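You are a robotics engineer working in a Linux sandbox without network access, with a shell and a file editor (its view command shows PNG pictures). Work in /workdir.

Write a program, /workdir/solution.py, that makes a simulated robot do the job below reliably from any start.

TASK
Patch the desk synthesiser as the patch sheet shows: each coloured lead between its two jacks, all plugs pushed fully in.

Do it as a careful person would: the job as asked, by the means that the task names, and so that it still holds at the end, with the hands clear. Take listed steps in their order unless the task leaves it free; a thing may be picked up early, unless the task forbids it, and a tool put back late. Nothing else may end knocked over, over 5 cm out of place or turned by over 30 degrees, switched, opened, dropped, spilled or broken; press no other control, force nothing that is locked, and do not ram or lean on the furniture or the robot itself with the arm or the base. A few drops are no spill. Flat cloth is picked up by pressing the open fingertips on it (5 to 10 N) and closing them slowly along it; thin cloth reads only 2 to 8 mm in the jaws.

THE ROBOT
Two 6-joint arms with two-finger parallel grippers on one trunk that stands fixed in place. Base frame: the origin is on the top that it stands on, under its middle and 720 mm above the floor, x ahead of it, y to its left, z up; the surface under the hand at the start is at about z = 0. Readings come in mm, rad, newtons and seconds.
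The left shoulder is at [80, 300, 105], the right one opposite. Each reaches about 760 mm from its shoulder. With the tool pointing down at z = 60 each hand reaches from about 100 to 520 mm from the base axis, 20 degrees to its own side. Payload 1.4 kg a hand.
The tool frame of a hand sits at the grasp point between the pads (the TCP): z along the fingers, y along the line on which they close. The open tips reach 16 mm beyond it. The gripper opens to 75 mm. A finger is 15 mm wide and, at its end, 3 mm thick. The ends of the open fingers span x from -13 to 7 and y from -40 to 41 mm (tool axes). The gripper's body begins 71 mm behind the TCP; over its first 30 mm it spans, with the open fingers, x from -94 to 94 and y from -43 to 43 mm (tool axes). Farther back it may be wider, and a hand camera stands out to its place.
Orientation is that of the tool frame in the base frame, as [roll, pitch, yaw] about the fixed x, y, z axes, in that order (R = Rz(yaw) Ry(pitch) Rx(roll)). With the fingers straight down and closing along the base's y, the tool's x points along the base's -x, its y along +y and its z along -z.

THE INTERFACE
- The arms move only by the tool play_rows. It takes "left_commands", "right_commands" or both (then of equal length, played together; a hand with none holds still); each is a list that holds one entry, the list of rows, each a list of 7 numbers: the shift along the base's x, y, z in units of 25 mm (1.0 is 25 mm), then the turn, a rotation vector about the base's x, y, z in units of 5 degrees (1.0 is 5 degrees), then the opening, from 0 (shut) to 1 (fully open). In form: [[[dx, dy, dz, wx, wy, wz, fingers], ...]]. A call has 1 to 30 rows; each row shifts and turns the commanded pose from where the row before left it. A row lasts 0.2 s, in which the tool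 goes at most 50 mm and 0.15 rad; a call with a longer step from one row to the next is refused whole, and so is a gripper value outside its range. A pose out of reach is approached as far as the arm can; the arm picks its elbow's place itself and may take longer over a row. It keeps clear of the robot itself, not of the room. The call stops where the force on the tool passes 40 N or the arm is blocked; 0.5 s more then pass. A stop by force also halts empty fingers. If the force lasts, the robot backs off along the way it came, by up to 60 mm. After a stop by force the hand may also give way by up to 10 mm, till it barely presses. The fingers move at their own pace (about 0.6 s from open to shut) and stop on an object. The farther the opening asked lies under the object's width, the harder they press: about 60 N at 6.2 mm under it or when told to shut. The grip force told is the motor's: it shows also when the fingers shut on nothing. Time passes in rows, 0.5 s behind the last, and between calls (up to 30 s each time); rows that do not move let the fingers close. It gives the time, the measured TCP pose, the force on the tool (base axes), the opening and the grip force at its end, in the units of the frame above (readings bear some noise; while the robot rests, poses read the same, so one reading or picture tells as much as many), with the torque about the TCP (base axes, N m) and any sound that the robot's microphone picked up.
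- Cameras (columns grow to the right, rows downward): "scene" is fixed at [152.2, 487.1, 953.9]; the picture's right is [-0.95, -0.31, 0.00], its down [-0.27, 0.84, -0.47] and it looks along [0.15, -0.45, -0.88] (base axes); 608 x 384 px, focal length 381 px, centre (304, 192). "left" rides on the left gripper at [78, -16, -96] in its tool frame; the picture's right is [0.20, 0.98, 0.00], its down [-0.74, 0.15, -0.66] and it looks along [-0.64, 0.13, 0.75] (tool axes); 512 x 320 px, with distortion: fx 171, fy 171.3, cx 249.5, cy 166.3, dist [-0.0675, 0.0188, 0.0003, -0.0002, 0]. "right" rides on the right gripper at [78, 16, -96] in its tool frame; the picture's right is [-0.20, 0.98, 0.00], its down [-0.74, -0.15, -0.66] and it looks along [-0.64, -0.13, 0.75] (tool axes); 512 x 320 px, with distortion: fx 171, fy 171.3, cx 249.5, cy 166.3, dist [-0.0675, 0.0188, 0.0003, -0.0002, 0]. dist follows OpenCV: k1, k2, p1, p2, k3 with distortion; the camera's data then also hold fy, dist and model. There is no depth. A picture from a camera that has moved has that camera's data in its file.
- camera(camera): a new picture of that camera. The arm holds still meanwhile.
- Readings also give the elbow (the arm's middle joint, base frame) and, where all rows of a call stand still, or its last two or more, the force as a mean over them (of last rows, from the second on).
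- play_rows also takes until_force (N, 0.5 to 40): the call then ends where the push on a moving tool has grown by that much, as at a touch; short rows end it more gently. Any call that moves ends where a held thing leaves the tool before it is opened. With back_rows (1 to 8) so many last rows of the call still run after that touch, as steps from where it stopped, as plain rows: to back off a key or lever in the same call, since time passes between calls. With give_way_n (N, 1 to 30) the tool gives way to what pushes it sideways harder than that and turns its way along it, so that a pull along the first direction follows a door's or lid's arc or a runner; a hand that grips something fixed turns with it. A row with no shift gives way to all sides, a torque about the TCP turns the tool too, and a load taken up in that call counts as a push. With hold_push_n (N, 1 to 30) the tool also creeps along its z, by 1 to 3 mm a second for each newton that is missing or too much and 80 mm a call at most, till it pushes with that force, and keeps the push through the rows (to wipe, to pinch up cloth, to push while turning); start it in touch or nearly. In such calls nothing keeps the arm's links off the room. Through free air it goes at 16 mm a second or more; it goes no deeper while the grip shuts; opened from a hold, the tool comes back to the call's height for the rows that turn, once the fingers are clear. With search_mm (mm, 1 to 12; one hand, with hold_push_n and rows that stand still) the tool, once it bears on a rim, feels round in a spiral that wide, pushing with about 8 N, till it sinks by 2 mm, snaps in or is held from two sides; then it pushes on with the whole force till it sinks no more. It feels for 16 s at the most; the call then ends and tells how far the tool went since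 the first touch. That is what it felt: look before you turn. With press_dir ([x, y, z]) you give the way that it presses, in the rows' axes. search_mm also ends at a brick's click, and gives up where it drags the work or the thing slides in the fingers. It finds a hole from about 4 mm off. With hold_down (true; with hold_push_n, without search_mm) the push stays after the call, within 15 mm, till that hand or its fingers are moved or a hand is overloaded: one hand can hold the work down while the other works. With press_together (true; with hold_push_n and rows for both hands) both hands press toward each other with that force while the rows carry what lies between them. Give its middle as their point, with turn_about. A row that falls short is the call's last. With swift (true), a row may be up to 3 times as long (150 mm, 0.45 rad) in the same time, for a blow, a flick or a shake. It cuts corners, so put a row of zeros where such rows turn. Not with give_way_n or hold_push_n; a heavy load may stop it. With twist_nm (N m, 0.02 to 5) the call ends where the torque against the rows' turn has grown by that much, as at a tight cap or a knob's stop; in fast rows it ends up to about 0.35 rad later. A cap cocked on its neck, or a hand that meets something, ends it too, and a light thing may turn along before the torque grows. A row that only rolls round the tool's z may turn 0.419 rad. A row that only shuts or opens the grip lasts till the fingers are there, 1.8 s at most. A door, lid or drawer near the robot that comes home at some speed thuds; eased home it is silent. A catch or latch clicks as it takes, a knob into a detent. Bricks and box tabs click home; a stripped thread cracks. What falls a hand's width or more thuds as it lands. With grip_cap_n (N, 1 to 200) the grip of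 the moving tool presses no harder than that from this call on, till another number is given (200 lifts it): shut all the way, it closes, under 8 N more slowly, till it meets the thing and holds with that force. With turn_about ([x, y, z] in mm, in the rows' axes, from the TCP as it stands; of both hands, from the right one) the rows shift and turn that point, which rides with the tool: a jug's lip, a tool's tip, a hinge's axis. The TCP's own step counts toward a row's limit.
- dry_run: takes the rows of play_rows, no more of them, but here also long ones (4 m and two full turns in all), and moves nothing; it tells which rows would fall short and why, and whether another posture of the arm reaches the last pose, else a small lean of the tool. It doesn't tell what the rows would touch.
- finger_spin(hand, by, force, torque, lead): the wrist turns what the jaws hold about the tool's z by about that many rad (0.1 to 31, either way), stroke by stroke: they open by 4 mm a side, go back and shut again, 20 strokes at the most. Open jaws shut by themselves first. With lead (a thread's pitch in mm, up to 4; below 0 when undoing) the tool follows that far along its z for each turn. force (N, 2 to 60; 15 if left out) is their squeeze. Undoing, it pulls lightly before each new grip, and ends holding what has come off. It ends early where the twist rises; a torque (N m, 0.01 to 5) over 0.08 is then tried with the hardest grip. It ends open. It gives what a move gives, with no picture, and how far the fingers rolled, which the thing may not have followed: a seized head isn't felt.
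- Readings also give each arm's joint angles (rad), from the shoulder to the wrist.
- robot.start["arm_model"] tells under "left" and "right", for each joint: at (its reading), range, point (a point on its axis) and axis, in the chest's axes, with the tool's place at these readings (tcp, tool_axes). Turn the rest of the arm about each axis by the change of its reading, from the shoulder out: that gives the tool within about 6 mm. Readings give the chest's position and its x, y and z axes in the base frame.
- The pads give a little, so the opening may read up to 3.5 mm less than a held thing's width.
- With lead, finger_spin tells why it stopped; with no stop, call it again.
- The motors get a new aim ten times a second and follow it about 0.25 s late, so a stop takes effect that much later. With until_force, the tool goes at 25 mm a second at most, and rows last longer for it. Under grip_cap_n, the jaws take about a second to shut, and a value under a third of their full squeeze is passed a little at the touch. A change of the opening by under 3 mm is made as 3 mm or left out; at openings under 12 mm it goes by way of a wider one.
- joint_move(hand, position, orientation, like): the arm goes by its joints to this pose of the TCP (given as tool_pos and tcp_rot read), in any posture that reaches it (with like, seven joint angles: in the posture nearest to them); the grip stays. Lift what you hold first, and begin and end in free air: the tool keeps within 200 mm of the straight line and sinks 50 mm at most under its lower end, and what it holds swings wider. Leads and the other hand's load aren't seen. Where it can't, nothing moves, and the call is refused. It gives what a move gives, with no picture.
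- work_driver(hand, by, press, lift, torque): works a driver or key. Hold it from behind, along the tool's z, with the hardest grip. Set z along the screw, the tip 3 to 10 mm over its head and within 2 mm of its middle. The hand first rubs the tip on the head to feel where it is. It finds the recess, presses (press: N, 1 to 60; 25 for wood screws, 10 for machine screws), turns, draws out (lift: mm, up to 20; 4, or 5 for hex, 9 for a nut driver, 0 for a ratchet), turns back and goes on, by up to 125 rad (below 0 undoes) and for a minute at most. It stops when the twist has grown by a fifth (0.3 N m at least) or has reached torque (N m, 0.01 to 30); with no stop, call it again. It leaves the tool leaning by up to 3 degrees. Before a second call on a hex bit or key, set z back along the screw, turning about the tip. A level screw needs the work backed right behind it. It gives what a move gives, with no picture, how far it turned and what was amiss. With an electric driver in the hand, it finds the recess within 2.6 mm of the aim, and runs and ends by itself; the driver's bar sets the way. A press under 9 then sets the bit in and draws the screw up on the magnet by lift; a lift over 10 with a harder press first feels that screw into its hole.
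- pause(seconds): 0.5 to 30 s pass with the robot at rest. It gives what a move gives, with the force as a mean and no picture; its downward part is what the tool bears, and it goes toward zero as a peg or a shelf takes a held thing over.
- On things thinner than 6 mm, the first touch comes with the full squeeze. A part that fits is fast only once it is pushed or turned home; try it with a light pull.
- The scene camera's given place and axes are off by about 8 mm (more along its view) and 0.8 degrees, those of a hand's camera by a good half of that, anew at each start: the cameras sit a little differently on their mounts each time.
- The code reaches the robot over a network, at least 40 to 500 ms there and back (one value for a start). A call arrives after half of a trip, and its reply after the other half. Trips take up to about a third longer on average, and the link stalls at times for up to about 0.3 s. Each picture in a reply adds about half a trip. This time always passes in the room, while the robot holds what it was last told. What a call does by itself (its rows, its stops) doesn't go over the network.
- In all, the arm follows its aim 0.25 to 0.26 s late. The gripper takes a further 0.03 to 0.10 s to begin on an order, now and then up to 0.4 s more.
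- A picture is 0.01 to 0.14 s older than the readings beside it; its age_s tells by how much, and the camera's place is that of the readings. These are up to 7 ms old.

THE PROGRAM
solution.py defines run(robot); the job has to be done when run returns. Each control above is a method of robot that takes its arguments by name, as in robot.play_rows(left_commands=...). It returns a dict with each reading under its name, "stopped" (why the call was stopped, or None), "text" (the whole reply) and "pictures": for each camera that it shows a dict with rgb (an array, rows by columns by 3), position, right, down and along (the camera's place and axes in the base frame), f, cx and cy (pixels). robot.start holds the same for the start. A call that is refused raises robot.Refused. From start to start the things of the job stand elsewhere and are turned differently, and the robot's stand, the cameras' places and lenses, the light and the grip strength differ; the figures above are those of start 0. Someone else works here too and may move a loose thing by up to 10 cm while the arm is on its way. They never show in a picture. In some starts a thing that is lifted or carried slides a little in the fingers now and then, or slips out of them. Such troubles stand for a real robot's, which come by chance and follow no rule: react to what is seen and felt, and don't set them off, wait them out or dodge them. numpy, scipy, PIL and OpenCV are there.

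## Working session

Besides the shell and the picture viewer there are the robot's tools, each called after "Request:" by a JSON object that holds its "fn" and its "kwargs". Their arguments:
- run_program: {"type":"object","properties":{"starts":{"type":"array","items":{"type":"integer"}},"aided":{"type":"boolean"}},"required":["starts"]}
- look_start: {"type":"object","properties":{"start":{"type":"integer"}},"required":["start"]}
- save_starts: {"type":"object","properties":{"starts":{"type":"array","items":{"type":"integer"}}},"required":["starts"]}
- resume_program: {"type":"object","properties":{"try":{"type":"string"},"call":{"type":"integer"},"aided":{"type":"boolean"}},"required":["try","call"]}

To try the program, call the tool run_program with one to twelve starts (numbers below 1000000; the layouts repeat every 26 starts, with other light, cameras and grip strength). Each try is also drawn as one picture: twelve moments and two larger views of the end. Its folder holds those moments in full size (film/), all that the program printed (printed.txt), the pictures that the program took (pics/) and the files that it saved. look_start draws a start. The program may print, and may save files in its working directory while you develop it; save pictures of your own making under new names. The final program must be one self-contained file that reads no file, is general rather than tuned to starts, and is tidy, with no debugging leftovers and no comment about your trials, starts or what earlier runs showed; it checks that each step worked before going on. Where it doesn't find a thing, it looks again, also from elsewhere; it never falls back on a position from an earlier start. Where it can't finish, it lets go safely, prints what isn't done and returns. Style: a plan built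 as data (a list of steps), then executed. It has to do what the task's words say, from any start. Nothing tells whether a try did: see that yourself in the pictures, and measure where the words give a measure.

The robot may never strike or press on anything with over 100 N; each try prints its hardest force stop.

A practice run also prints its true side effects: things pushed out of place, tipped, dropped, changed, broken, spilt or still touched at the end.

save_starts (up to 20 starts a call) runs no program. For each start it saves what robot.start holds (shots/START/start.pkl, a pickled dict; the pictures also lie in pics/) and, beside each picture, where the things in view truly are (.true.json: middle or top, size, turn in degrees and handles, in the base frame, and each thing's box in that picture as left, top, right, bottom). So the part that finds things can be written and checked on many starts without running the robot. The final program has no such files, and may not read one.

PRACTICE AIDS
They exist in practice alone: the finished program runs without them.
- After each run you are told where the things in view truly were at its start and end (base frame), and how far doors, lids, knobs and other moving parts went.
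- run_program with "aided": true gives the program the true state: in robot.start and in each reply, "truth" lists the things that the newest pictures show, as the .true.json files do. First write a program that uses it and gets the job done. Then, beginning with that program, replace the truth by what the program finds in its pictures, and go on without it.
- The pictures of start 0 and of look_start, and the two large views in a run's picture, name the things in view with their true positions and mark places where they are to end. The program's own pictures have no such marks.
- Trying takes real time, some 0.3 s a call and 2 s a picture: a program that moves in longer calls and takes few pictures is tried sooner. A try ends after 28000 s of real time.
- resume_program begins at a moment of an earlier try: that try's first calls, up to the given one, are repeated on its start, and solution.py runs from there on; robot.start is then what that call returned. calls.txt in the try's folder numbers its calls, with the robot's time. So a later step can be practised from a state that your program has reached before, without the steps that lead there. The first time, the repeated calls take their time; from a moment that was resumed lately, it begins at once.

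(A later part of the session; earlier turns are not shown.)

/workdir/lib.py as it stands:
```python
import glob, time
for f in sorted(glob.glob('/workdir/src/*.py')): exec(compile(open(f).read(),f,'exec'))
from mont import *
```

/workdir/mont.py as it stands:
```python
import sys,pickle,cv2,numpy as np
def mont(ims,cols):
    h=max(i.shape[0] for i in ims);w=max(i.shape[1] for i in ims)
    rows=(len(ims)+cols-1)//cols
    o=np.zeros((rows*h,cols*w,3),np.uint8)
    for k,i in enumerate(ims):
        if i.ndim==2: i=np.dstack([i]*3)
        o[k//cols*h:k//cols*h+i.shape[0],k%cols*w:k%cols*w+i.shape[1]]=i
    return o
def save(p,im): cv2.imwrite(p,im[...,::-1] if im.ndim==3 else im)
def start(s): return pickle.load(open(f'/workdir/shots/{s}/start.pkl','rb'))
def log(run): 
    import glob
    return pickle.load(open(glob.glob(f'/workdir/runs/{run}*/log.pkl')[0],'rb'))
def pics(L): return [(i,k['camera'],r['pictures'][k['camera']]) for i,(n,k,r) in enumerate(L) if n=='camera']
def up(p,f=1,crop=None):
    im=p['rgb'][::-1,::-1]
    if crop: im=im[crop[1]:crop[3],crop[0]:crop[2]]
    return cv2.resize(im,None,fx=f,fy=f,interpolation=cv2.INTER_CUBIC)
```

View /workdir/tmp/a.png

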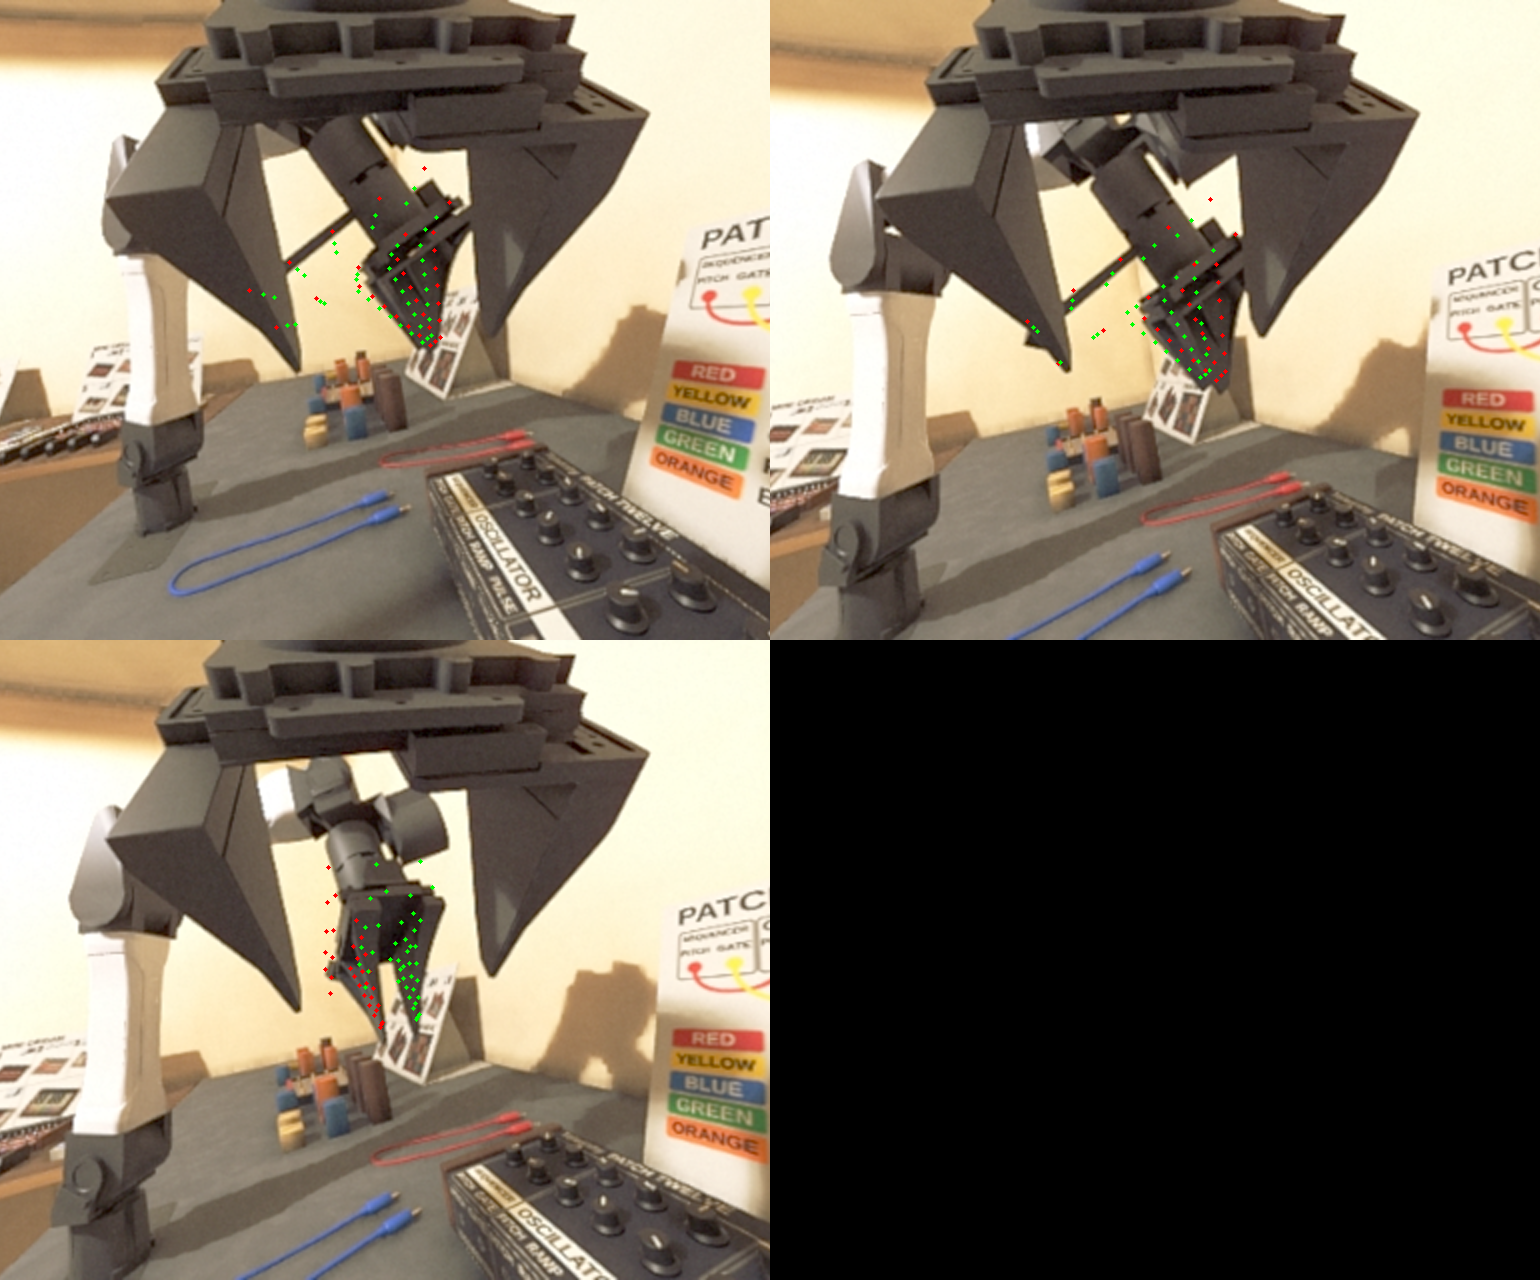

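```bash
cd /workdir && cat mk.sh && wc -l src/*.py exp/*.py lib.py && cat src/00_head.py src/10_geometry.py src/20_panel.py
```

```text
#!/bin/bash
# dev build: mk.sh [experiment]
cd /workdir; python3 - "$@" <<'P'
import glob,sys
parts=[open(f).read().strip('\n') for f in sorted(glob.glob('src/*.py'))+sys.argv[1:]+['exp/devlog.py']]
open('solution.py','w').write('\n\n\n'.join(parts)+'\n')
P
python3 -m py_compile solution.py
    13 src/00_head.py
   120 src/10_geometry.py
   140 src/20_panel.py
    29 src/30_fingers.py
   156 src/40_plugs.py
    42 src/45_sheet.py
    61 src/50_chain.py
   173 src/60_arm.py
   153 src/70_bench.py
    69 src/75_insertion.py
   400 src/80_job.py
    47 src/90_run.py
    39 exp/cal1.py
    38 exp/cal2.py
    43 exp/cal3.py
    27 exp/col.py
    30 exp/det.py
    24 exp/devlog.py
    17 exp/dry.py
    17 exp/fing.py
    51 exp/fitpanel.py
    20 exp/foc.py
    26 exp/fric.py
    34 exp/gather.py
    44 exp/head.py
    27 exp/holds.py
    28 exp/hyst.py
    15 exp/kin.py
    29 exp/layouts.py
    24 exp/mount1.py
    19 exp/ov.py
    19 exp/plugdim.py
    21 exp/pokes.py
    15 exp/ps.py
    14 exp/push.py
    12 exp/reach.py
    25 exp/reg1.py
    25 exp/replay.py
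    22 exp/sh1.py
    13 exp/sh2.py
    10 exp/show.py
     9 exp/side.py
    18 exp/stiff.py
     3 lib.py
  2161 total
"""Patches the desk synthesiser as its patch sheet shows."""

import math
from collections import Counter, namedtuple
from functools import lru_cache
from itertools import product

import cv2
import numpy as np
from PIL import Image, ImageDraw, ImageFont
from scipy import ndimage
from scipy.optimize import least_squares, minimize
from scipy.spatial.transform import Rotation
# ---------------------------------------------------------------- geometry

def pose(rotation=None, position=(0, 0, 0)):
    """A rigid placement as a 4 x 4 matrix."""
    matrix = np.eye(4)
    if rotation is not None:
        matrix[:3, :3] = rotation
    matrix[:3, 3] = position
    return matrix


def nudge(twist):
    """The placement of a shift (mm) and a rotation vector (rad)."""
    return pose(cv2.Rodrigues(np.array(twist[3:], float))[0], twist[:3])


def twist_of(matrix):
    return np.r_[matrix[:3, 3], Rotation.from_matrix(matrix[:3, :3]).as_rotvec()]


def turn_between(first, second):
    """The rotation vector, in the outer frame, that turns one placement into the other."""
    return cv2.Rodrigues(second[:3, :3] @ first[:3, :3].T)[0].ravel()


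def inverse(matrix):
    return pose(matrix[:3, :3].T, -matrix[:3, :3].T @ matrix[:3, 3])


def carry(matrix, points):
    return np.asarray(points, float) @ matrix[:3, :3].T + matrix[:3, 3]


def unit(vector):
    return np.asarray(vector, float) / np.linalg.norm(vector, axis=-1, keepdims=True)


def apart(first, second):
    return float(np.linalg.norm(first[:3, 3] - second[:3, 3]))


def about_z(degrees):
    return Rotation.from_euler("z", degrees, degrees=True).as_matrix()


def wrap(degrees):
    return (degrees + 180) % 360 - 180


def heading_of(direction):
    return math.degrees(math.atan2(direction[1], direction[0]))


def hand_axes(heading, lean, roll=0):
    """Tool axes: fingers down, their tips leaning toward the heading, rolled about it (degrees)."""
    turn = Rotation.from_euler("ZXY", [heading, roll, -lean], degrees=True)
    return turn.as_matrix() @ np.diag([-1.0, 1.0, -1.0])


def hand_pose(x, y, z, heading, lean, roll=0):
    return pose(hand_axes(heading, lean, roll), (x, y, z))


def moved(matrix, shift):
    return pose(None, shift) @ matrix


def at_height(matrix, z):
    return moved(matrix, (0, 0, z - matrix[2, 3]))


def on_desk(matrix):
    return pose(about_z(heading_of(matrix[:3, 0])), (*matrix[:2, 3], 0))


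class View:
    """A picture with its lens. Points are given in the camera's own frame."""

    def __init__(self, picture):
        self.rgb = np.ascontiguousarray(picture["rgb"], np.uint8)
        self.size = np.array(self.rgb.shape[1::-1])
        self.focal = np.array([picture["f"], picture.get("fy", picture["f"])], float)
        self.centre = np.array([picture["cx"], picture["cy"]], float)
        self.dist = np.array(picture.get("dist", np.zeros(5)), float)
        axes = np.column_stack([picture["right"], picture["down"], picture["along"]])
        self.told = pose(Rotation.from_matrix(axes).as_matrix(), picture["position"])
        self.log_grey = np.log(cv2.cvtColor(self.rgb, cv2.COLOR_RGB2GRAY).astype(np.float32) + 8)

    def project(self, points):
        depth = np.maximum(points[..., 2], 1.0)
        x, y = np.clip(points[..., 0] / depth, -4, 4), np.clip(points[..., 1] / depth, -4, 4)
        k1, k2, p1, p2, k3 = self.dist
        r = x * x + y * y
        gain = 1 + r * (k1 + r * (k2 + r * k3))
        bent = np.stack([x * gain + 2 * p1 * x * y + p2 * (r + 2 * x * x),
                         y * gain + p1 * (r + 2 * y * y) + 2 * p2 * x * y], -1)
        return bent * self.focal + self.centre

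    def rays(self, pixels):
        lens = np.array([[self.focal[0], 0, self.centre[0]], [0, self.focal[1], self.centre[1]], [0, 0, 1]])
        flat = cv2.undistortPointsIter(np.asarray(pixels, float).reshape(-1, 1, 2), lens, self.dist, None, None,
                                       (cv2.TERM_CRITERIA_COUNT, 20, 0)).reshape(-1, 2)
        return unit(np.column_stack([flat, np.ones(len(flat))]))

    def inside(self, pixels, margin=1):
        return np.all((pixels >= margin) & (pixels <= self.size - 1 - margin), -1)

    def sample(self, image, points):
        """The image's values at a grid of points, and which of the points it shows."""
        pixels = self.project(points).astype(np.float32)
        values = cv2.remap(image, pixels, None, cv2.INTER_LINEAR, borderMode=cv2.BORDER_REPLICATE)
        return values, self.inside(pixels) & (points[..., 2] > 1)


def blur(image, sigma):
    return cv2.GaussianBlur(image, (0, 0), sigma)


def ramp(values, low, high):
    return np.clip((values - low) / (high - low), 0, 1)
# ---------------------------------------------------------------- the front panel and the sheet's diagram of it
# Frame of either print: origin under the middle of the row of jacks, x into it, y to the left, z up along it.

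JACK_PITCH, JACK_HEIGHT = 32.0, 30.0
CASE_HALF_WIDTH, CASE_DEPTH, CASE_HEIGHT = 212.0, 135.0, 72.0
MODULES = (("SEQUENCER", ("PITCH", "GATE")), ("OSCILLATOR", ("PITCH", "RAMP", "PULSE")),
           ("FILTER", ("IN", "CUTOFF", "OUT")), ("ENVELOPE", ("GATE", "OUT")), ("AMPLIFIER", ("IN", "LEVEL")))
JACK_NAMES = [f"{module} {label}" for module, labels in MODULES for label in labels]
LABEL_SIZES = {"PITCH": (26, 6.3), "GATE": (26, 7), "RAMP": (26, 6.3), "PULSE": (25.7, 5.7), "IN": (10.5, 7.5),
               "CUTOFF": (26, 4.6), "OUT": (22.5, 7.6), "LEVEL": (26, 6)}
PRINT_HALF_WIDTH = 196

# Heights are counted from the row of jacks, sizes are (width, height), all in mm.
Print = namedtuple("Print", "top ink frame names_at name_sizes ring title")
PANEL = Print(58, 1, (-24.9, 25.9), -17.7, ((54.2, 6.2), (71.2, 8), (38.5, 8), (53.5, 7), (54, 7)), (8.8, 4, 130), None)
SHEET = Print(106, -1, (-12, 41.4), 31.4, ((56, 6.3), (86.4, 9.5), (50, 9.5), (56, 7), (56, 7)), (14, 8, 200),
              ("PATCH SHEET:", 91, 60, (200, 20.5)))

Fit = namedtuple("Fit", "camera support information")


def jack_point(index):
    return np.array([0.0, (5.5 - index) * JACK_PITCH, JACK_HEIGHT])


@lru_cache(None)
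def draw_print(kind, cell):
    """The lettering, frames and jack rings, drawn with square cells of the given size (mm)."""
    scale = 8
    canvas = Image.new("L", (2 * PRINT_HALF_WIDTH * scale, kind.top * scale))
    pen = ImageDraw.Draw(canvas)
    font = ImageFont.load_default(96)

    def box(y, z, size):
        column, row = (PRINT_HALF_WIDTH - y) * scale, (kind.top - JACK_HEIGHT - z) * scale
        return [round(column - size[0] * scale / 2), round(row - size[1] * scale / 2),
                round(column + size[0] * scale / 2) - 1, round(row + size[1] * scale / 2) - 1]

    def write(words, y, z, size):
        letters = Image.new("L", (900, 140))
        ImageDraw.Draw(letters).text((10, 10), words, 255, font, stroke_width=3)
        left, top, right, bottom = box(y, z, size)
        canvas.paste(letters.crop(letters.getbbox()).resize((right - left + 1, bottom - top + 1)), (left, top))

    first = 0
    for (module, labels), name_size in zip(MODULES, kind.name_sizes):
        middle = jack_point(first + (len(labels) - 1) / 2)[1]
        frame_size = len(labels) * JACK_PITCH - 1.8, kind.frame[1] - kind.frame[0]
        pen.rounded_rectangle(box(middle, sum(kind.frame) / 2, frame_size), 12, None, 255, 6)
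        write(module, middle, kind.names_at, name_size)
        for index, label in enumerate(labels, first):
            y = jack_point(index)[1]
            write(label, y, 17.3, LABEL_SIZES[label])
            pen.ellipse(box(y, 0, [kind.ring[0]] * 2), kind.ring[2])
            pen.ellipse(box(y, 0, [kind.ring[1]] * 2), 0)
        first += len(labels)
    if kind.title:
        write(*kind.title)
    size = (round(2 * PRINT_HALF_WIDTH / cell), round(kind.top / cell))
    return cv2.resize(np.asarray(canvas, np.float32) * kind.ink / 255, size, interpolation=cv2.INTER_AREA)


def print_grid(kind, cell, more_y=0, more_z=0):
    """The points that belong to the cells of draw_print, with a margin (mm)."""
    y = np.arange(PRINT_HALF_WIDTH + more_y - cell / 2, -PRINT_HALF_WIDTH - more_y, -cell)
    z = np.arange(kind.top + more_z - cell / 2, -more_z, -cell)
    return np.stack(np.broadcast_arrays(0.0, y[None, :], z[:, None]), -1)


def detail(image, sigma):
    return blur(image, sigma) - blur(image, 2 * sigma + 2)


def slide_print(kind, view, camera, reach_y, reach_z):
    """Slides the print over the picture. Gives the best match and the camera's pose moved to suit it."""
    cell = 2
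    seen, shown = view.sample(view.log_grey, carry(inverse(camera), print_grid(kind, cell, reach_y, reach_z)))
    seen = detail(seen, 0.8) * shown
    seen /= np.sqrt(blur(seen * seen, 4)) + 0.04
    scores = cv2.matchTemplate(seen, detail(draw_print(kind, cell), 0.8), cv2.TM_CCOEFF_NORMED)
    _, best, _, (column, row) = cv2.minMaxLoc(scores)
    return best, pose(None, (0, column * cell - reach_y, row * cell - reach_z)) @ camera


def fit_print(kind, view, camera):
    """Refines the camera's pose in the print's frame by laying the print over the picture.

    Parts that a hand or a lead hides match badly and get no weight. support is the share that matched.
    """
    start = camera
    prior = np.diag(np.repeat([15, 0.06], 3) ** -2.0)
    for sigma in (3.0, 2.0, 1.3, 0.9):
        cell = 2 if sigma > 2.5 else 1
        grid = print_grid(kind, cell)
        model = detail(draw_print(kind, cell), sigma / cell)
        slope_z, slope_y = (-slope / cell for slope in np.gradient(model))
        window = (3 + 1.5 * sigma) / cell
        model_power = blur(model * model, window) + 1e-4
        for _ in range(6):
            local = carry(inverse(camera), grid)
            seen, shown = view.sample(view.log_grey, local)
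            seen = detail(seen, sigma / cell)
            shared, power = blur(seen * model, window), blur(seen * seen, window) + 1e-4
            match = shared / np.sqrt(model_power * power)
            gain = shared / model_power
            trust = ramp(match, 0.35, 0.7) ** 2 * (blur(shown.astype(np.float32), 2) > 0.98)
            sight = grid - camera[:3, 3]
            pixel_area = np.linalg.norm(sight, axis=-1) * local[..., 2] ** 2 / abs(camera[0, 3]) / view.focal[0] ** 2
            weight = trust / (power * (1.05 - match ** 2)) * cell ** 2 / (30 * (sigma ** 2 + pixel_area))
            along = np.stack([-(slope_y * sight[..., 1] + slope_z * sight[..., 2]) / sight[..., 0],
                              slope_y, slope_z], -1) * gain[..., None]
            along = along @ camera[:3, :3]
            jacobian = np.concatenate([along, np.cross(local, along)], -1).reshape(-1, 6)
            weighted = jacobian * weight.reshape(-1, 1)
            information = weighted.T @ jacobian
            pull = weighted.T @ (seen - gain * model).ravel() - prior @ twist_of(inverse(start) @ camera)
            camera = camera @ nudge(np.linalg.solve(information + prior, pull))
    return Fit(camera, float((trust * model_power).sum() / model_power.sum()), information)


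def search_print(kind, view, camera, place, reach, turn, tilt):
    """Finds a print within reach (mm), turn and tilt (degrees) of the place it is thought at, or gives None."""
    slide = 2 * round(reach / 2) + 10, 2 * round(2 * tilt + reach * abs(place[0, 2]) / 2) + 10

    def attempt(depth, yaw, roll):
        moved = pose(Rotation.from_euler("xz", [roll, yaw], degrees=True).as_matrix(), (depth, 0, 0))
        return *slide_print(kind, view, moved @ inverse(place) @ camera, *slide), depth, yaw, roll

    def spread(half, step):
        return np.arange(-round(half / step), round(half / step) + 1) * step

    ranked = sorted((attempt(depth, yaw, roll) for depth in spread(reach, 12) for yaw in spread(turn, 4)
                     for roll in spread(tilt, 3)), key=lambda found: -found[0])
    for _, _, depth, yaw, roll in ranked[:4]:
        finer = (attempt(depth + more, yaw + swing, roll + rock)
                 for more in (-5, 0, 5) for swing in (-2, 0, 2) for rock in (-1.5, 0, 1.5))
        fit = fit_print(kind, view, max(finer, key=lambda found: found[0])[1])
        if fit.support > 0.33:
            return fit
    return None
```

```bash
cd /workdir && cat src/30_fingers.py src/40_plugs.py src/45_sheet.py
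```

```text
# ---------------------------------------------------------------- the fingers in their own camera

FULL_OPENING = 75.0


def fingertip(side, opening):
    """The corner of a finger's end that its camera sees outermost (tool frame)."""
    return np.array([5.5, side * (opening / 2 + 1.4), 15.5])


def find_fingertip(view, mount, side, opening):
    """The pixel of a fingertip that stands dark against something bright, or None."""
    zoom, reach = 4, 22
    tip = fingertip(side, opening)
    guess, beyond = view.project(carry(inverse(mount), [tip, tip + (0, -side * 1.5, 10)]))
    outward = unit(beyond - guess)
    corner = np.round(guess).astype(int) - reach
    patch = view.rgb[corner[1]:corner[1] + 2 * reach, corner[0]:corner[0] + 2 * reach].max(-1).astype(np.float32)
    dark, bright = np.percentile(patch, (3, 70))
    if bright < 2 * dark + 30:
        return None
    patch = cv2.resize(patch, None, fx=zoom, fy=zoom, interpolation=cv2.INTER_CUBIC)
    labels, _ = ndimage.label(patch < dark + 0.55 * (bright - dark))
    finger = labels == 1 + np.argmax(np.bincount(labels.ravel())[1:])
    pixels = (np.argwhere(finger)[:, ::-1] + 0.5) / zoom - 0.5 + corner
    along = pixels @ outward
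    end = pixels[along > along.max() - 2.5].mean(0)
    end += outward * (along.max() - end @ outward)
    return end if np.abs(end - guess).max() < reach - 3 else None
# ---------------------------------------------------------------- plugs in a picture
# Plug frame: origin in the middle of the plug, x toward the pin's tip.

HUES = {"red": (-30, 9.5), "orange": (9.5, 29), "yellow": (29, 80), "green": (88, 168), "blue": (180, 262)}
PLUG_RADIUS, PLUG_SHOULDER, PLUG_TIP = 6.0, 11.5, 25.5
PLUG_PROFILE = ((-60, 2), (-25.5, 2), (-25, 2.5), (-13.5, 4), (-13, PLUG_RADIUS), (PLUG_SHOULDER, PLUG_RADIUS))
ALONG, ACROSS = np.meshgrid(np.arange(-42.0, 33), np.arange(-11.0, 12))

DISC = cv2.getStructuringElement(cv2.MORPH_ELLIPSE, (7, 7))

Plug = namedtuple("Plug", "colour place score clutter")


def hue_and_strength(rgb, white):
    """Hue (degrees), chroma and saturation, with the given colour taken as neutral."""
    balanced = (rgb * (white.mean() / white)).astype(np.float32)
    hue = (cv2.cvtColor(balanced, cv2.COLOR_RGB2HSV)[..., 0] + 60) % 360 - 60
    chroma = np.ptp(balanced, axis=-1)
    return hue, chroma, chroma / (balanced.max(-1) + 8)


def colour_maps(view):
    """For each lead's colour, how surely (0 to 1) each pixel has it. The desk near the camera counts as neutral."""
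    rgb = blur(view.rgb.astype(np.float32), 0.6)
    near = rgb[:len(rgb) * 2 // 5].reshape(-1, 3) + 1
    plain = near[(np.ptp(near, axis=1) < 0.4 * near.max(1)) & (near.max(1) < 190)]
    white = np.median(plain[plain.sum(1) >= np.median(plain.sum(1))], 0) if len(plain) > 500 else np.ones(3)
    hue, chroma, strength = hue_and_strength(rgb, white)
    maps = {}
    for colour, (low, high) in HUES.items():
        faint, full = (0.33, 0.62) if high < 90 else (0.14, 0.4)
        inside = ramp(np.minimum(hue - low, high - hue), -2.5, 2.5)
        share = chroma / (cv2.dilate(chroma * inside, DISC) + 1)
        maps[colour] = inside * np.minimum(ramp(strength, faint, full), ramp(share, 0.2, 0.62))
    return maps


@lru_cache(None)
def plug_outline(slant, pixel):
    """The plug's silhouette on the plane through its axis, and each cell's weight.

    slant is the cotangent of the angle between the axis and the line of sight, pixel a pixel's size (mm).
    """
    stations = np.arange(-60, PLUG_SHOULDER + 0.1, 0.5)
    radii = np.interp(stations, *np.transpose(PLUG_PROFILE))
    stretch = math.hypot(1, slant)
    along = (ALONG[..., None] - stations) / (radii * slant + 0.3)
    across = ACROSS[..., None] / (radii + 0.3)
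    reach = np.hypot(along, across) + 1e-6
    slope = np.hypot(along * stretch / (radii * slant + 0.3), across / (radii + 0.3)) / reach + 1e-6
    gap = ((reach - 1) / slope).min(-1)
    weight = (gap < 3 + pixel) * np.clip((ALONG + 36 + 3 * slant) / 14, 0, 1)
    return 1 / (1 + np.exp(np.clip(gap / (0.35 * pixel), -30, 30))), weight


def plug_match(view, image, hidden, place):
    """How well (up to 1) a colour's map shows a plug's outline at a place in the camera's frame.

    The second figure also asks that the body is thicker than a cord and that the lead ends there.
    """
    centre, axis = place[:3, 3], place[:3, 0]
    sight = unit(centre)
    side = np.cross(axis, sight)
    sine = max(np.linalg.norm(side), 0.3)
    pixel = np.linalg.norm(centre) * sight[2] ** 1.3 / view.focal[0] if sight[2] > 0.2 else 3
    model, weight = plug_outline(round(20 * math.sqrt(1 - sine ** 2) / sine) / 20, max(round(4 * pixel), 2) / 4)
    points = centre + ALONG[..., None] * axis + ACROSS[..., None] * unit(side)
    seen, shown = view.sample(image, points)
    seen = seen * shown
    covered = view.sample(hidden, points)[0]
    weight = weight * (1 - 0.7 * covered)
    weight = (weight / weight.sum()).ravel()
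    model_part, seen_part = model.ravel() - weight @ model.ravel(), seen.ravel() - weight @ seen.ravel()
    match = weight @ (model_part * seen_part) / math.sqrt(weight @ model_part ** 2 * (weight @ seen_part ** 2 + 0.01))
    body = (seen + covered * model)[2:-2, (ALONG[0] > -11) & (ALONG[0] < 9)].sum(0).mean()
    beyond = seen[3:-3, ALONG[0] > PLUG_SHOULDER].sum(0).min()
    return match, match - 0.3 * beyond / max(body, 5) - 0.04 * max(10 - body, 0)


def lying(x, y, heading):
    """The place of a plug that lies on the desk."""
    angle = math.radians(heading)
    return pose([[math.cos(angle), -math.sin(angle), 0], [math.sin(angle), math.cos(angle), 0], [0, 0, 1]],
                (x, y, PLUG_RADIUS))


def climb(score, start, steps):
    """The values near the start that give the highest score."""
    start, steps = np.array(start, float), np.array(steps, float)
    best = minimize(lambda scaled: -score(start + scaled * steps), np.zeros(len(start)), method="Nelder-Mead",
                    options={"initial_simplex": np.vstack([np.zeros(len(start)), np.eye(len(start))]) - 0.25,
                             "xatol": 0.08, "fatol": 1e-3, "maxfev": 120})
    return start + best.x * steps


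class PlugPicture:
    """A picture, sorted by the leads' colours."""

    def __init__(self, view):
        self.view, self.maps = view, colour_maps(view)
        self.coloured = np.minimum(sum(self.maps.values()), 1)
        self.others = {colour: np.maximum(self.coloured - image, 0) for colour, image in self.maps.items()}

    def match(self, colour, place):
        return plug_match(self.view, self.maps[colour], self.others[colour], place)

    def fit(self, colour, placing, start, steps, doubt=np.inf):
        """The values of placing(values), a place in the camera's frame, that suit the picture, and their score."""
        def score(values):
            return self.match(colour, placing(values))[0] - 0.003 * np.sum(((values - start) / doubt) ** 2)

        values = climb(score, start, steps)
        return values, self.match(colour, placing(values))[1]

    def fit_lying(self, colour, camera, guess):
        """The plug that lies near a guess (x, y, heading), with how much cord is on and beside it."""
        to_camera = inverse(camera)
        values, score = self.fit(colour, lambda values: to_camera @ lying(*values), np.array(guess), (3, 3, 8))
        local = to_camera @ lying(*values)
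        beside = np.stack(np.broadcast_arrays(np.arange(-18.0, 8)[:, None], np.r_[-19:-10, 11:20], 0.0), -1)
        above = np.stack(np.broadcast_arrays(np.arange(-16.0, 20)[:, None], np.arange(-5.0, 6), 5.0), -1)
        clutter = (self.view.sample(self.coloured, carry(local, beside))[0].mean()
                   + 2 * self.view.sample(self.others[colour], carry(local, above))[0].mean())
        return Plug(colour, lying(*values), score, float(clutter))

    def cords(self, camera, points):
        """How much each point of a grid on the desk is covered by leads. Unseen points count as a little covered."""
        covered, shown = self.view.sample(self.coloured, carry(inverse(camera), points))
        return np.where(shown, covered, 0.05)

    def find(self, camera, colours, middle, reach):
        """The plugs of the given colours that lie on the desk within reach (mm) of a place, best first."""
        cell, to_camera = 2.0, inverse(camera)
        steps = np.arange(-reach - 20, reach + 20, cell)
        desk = np.stack(np.broadcast_arrays(middle[0] + steps[:, None], middle[1] + steps, PLUG_RADIUS), -1)
        near = np.linalg.norm(desk - camera[:3, 3], axis=-1) < min(430, 3.2 * camera[2, 3])
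        near &= np.linalg.norm(desk[..., :2] - middle[:2], axis=-1) < reach
        plugs = []
        for colour in colours:
            top, shown = self.view.sample(self.maps[colour], carry(to_camera, desk))
            thick = (blur(top * shown, 4.5 / cell) - 1.1 * blur(top * shown, 14 / cell)) * near
            peaks = np.argwhere((thick == ndimage.maximum_filter(thick, 7)) & (thick > 0.2))
            for peak in sorted(peaks, key=lambda peak: -thick[tuple(peak)])[:12]:
                guesses = [(*carry(lying(*desk[tuple(peak)][:2], heading), (ahead, 0, 0))[:2], heading)
                           for heading in range(-180, 180, 15) for ahead in (-4, 4)]
                scores = [self.match(colour, to_camera @ lying(*guess))[0] for guess in guesses]
                if max(scores) > 0.5:
                    ranked = [guesses[index] for index in np.argsort(scores)[::-1]]
                    turned = next(guess for guess in ranked if abs(wrap(guess[2] - ranked[0][2])) > 90)
                    plugs += [self.fit_lying(colour, camera, guess) for guess in (ranked[0], turned)]
        kept = []
        for plug in sorted(plugs, key=lambda plug: -plug.score):
            if plug.score > 0.65 and all(apart(plug.place, other.place) > (11 if plug.colour == other.colour else 7)
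                                         for other in kept):
                kept.append(plug)
        return kept
# ---------------------------------------------------------------- the patch sheet

SHEET_LEAN, SHEET_BEHIND, DIAGRAM_UP = 28.0, 190.0, 193.0
UNUSED = "unused"


def usual_sheet(panel):
    """Where to start looking for the diagram: on a sheet that leans behind the case, facing the robot."""
    lean = Rotation.from_euler("y", SHEET_LEAN, degrees=True).as_matrix()
    return pose(lean, carry(panel, (SHEET_BEHIND, 0, 0))) @ pose(None, (0, 0, DIAGRAM_UP))


def read_diagram(view, camera):
    """For each jack of the diagram the colour of its dot, UNUSED, or None where that isn't clear."""
    rgb = view.rgb.astype(np.float32) + 3
    patch = np.stack(np.broadcast_arrays(0.0, np.arange(-2.0, 3)[:, None], np.arange(-2.0, 3)), -1)
    readings = []
    for index in range(len(JACK_NAMES)):
        samples = [view.sample(rgb, carry(inverse(camera), jack_point(index) + offset + patch * size))
                   for offset, size in (((0, 0, 0), 1), ((0, 10.5, 3), 0.4), ((0, -10.5, 3), 0.4))]
        dot, left, right = (np.median(values, (0, 1)) for values, _ in samples)
        paper = (left + right) / 2
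        hue, _, strength = (value.item() for value in hue_and_strength(dot[None, None], paper))
        if not all(shown.all() for _, shown in samples) or abs(math.log(left.sum() / right.sum())) > 0.4:
            readings.append(None)
        elif strength > 0.33:
            readings.append(next((colour for colour, (low, high) in HUES.items() if low < hue < high), None))
        else:
            readings.append(UNUSED if strength < 0.15 and dot.sum() > 0.75 * paper.sum() else None)
    return readings


def agreed_patch(readings):
    """The two jacks of each colour, once the readings agree on every jack. Else None."""
    jacks = {}
    for index, votes in enumerate(zip(*readings)):
        ranked = Counter(vote for vote in votes if vote).most_common() + [(None, 0)] * 2
        if ranked[0][1] < ranked[1][1] + 2:
            return None
        jacks.setdefault(ranked[0][0], []).append(index)
    jacks.pop(UNUSED, None)
    return jacks if jacks and all(len(pair) == 2 for pair in jacks.values()) else None
```

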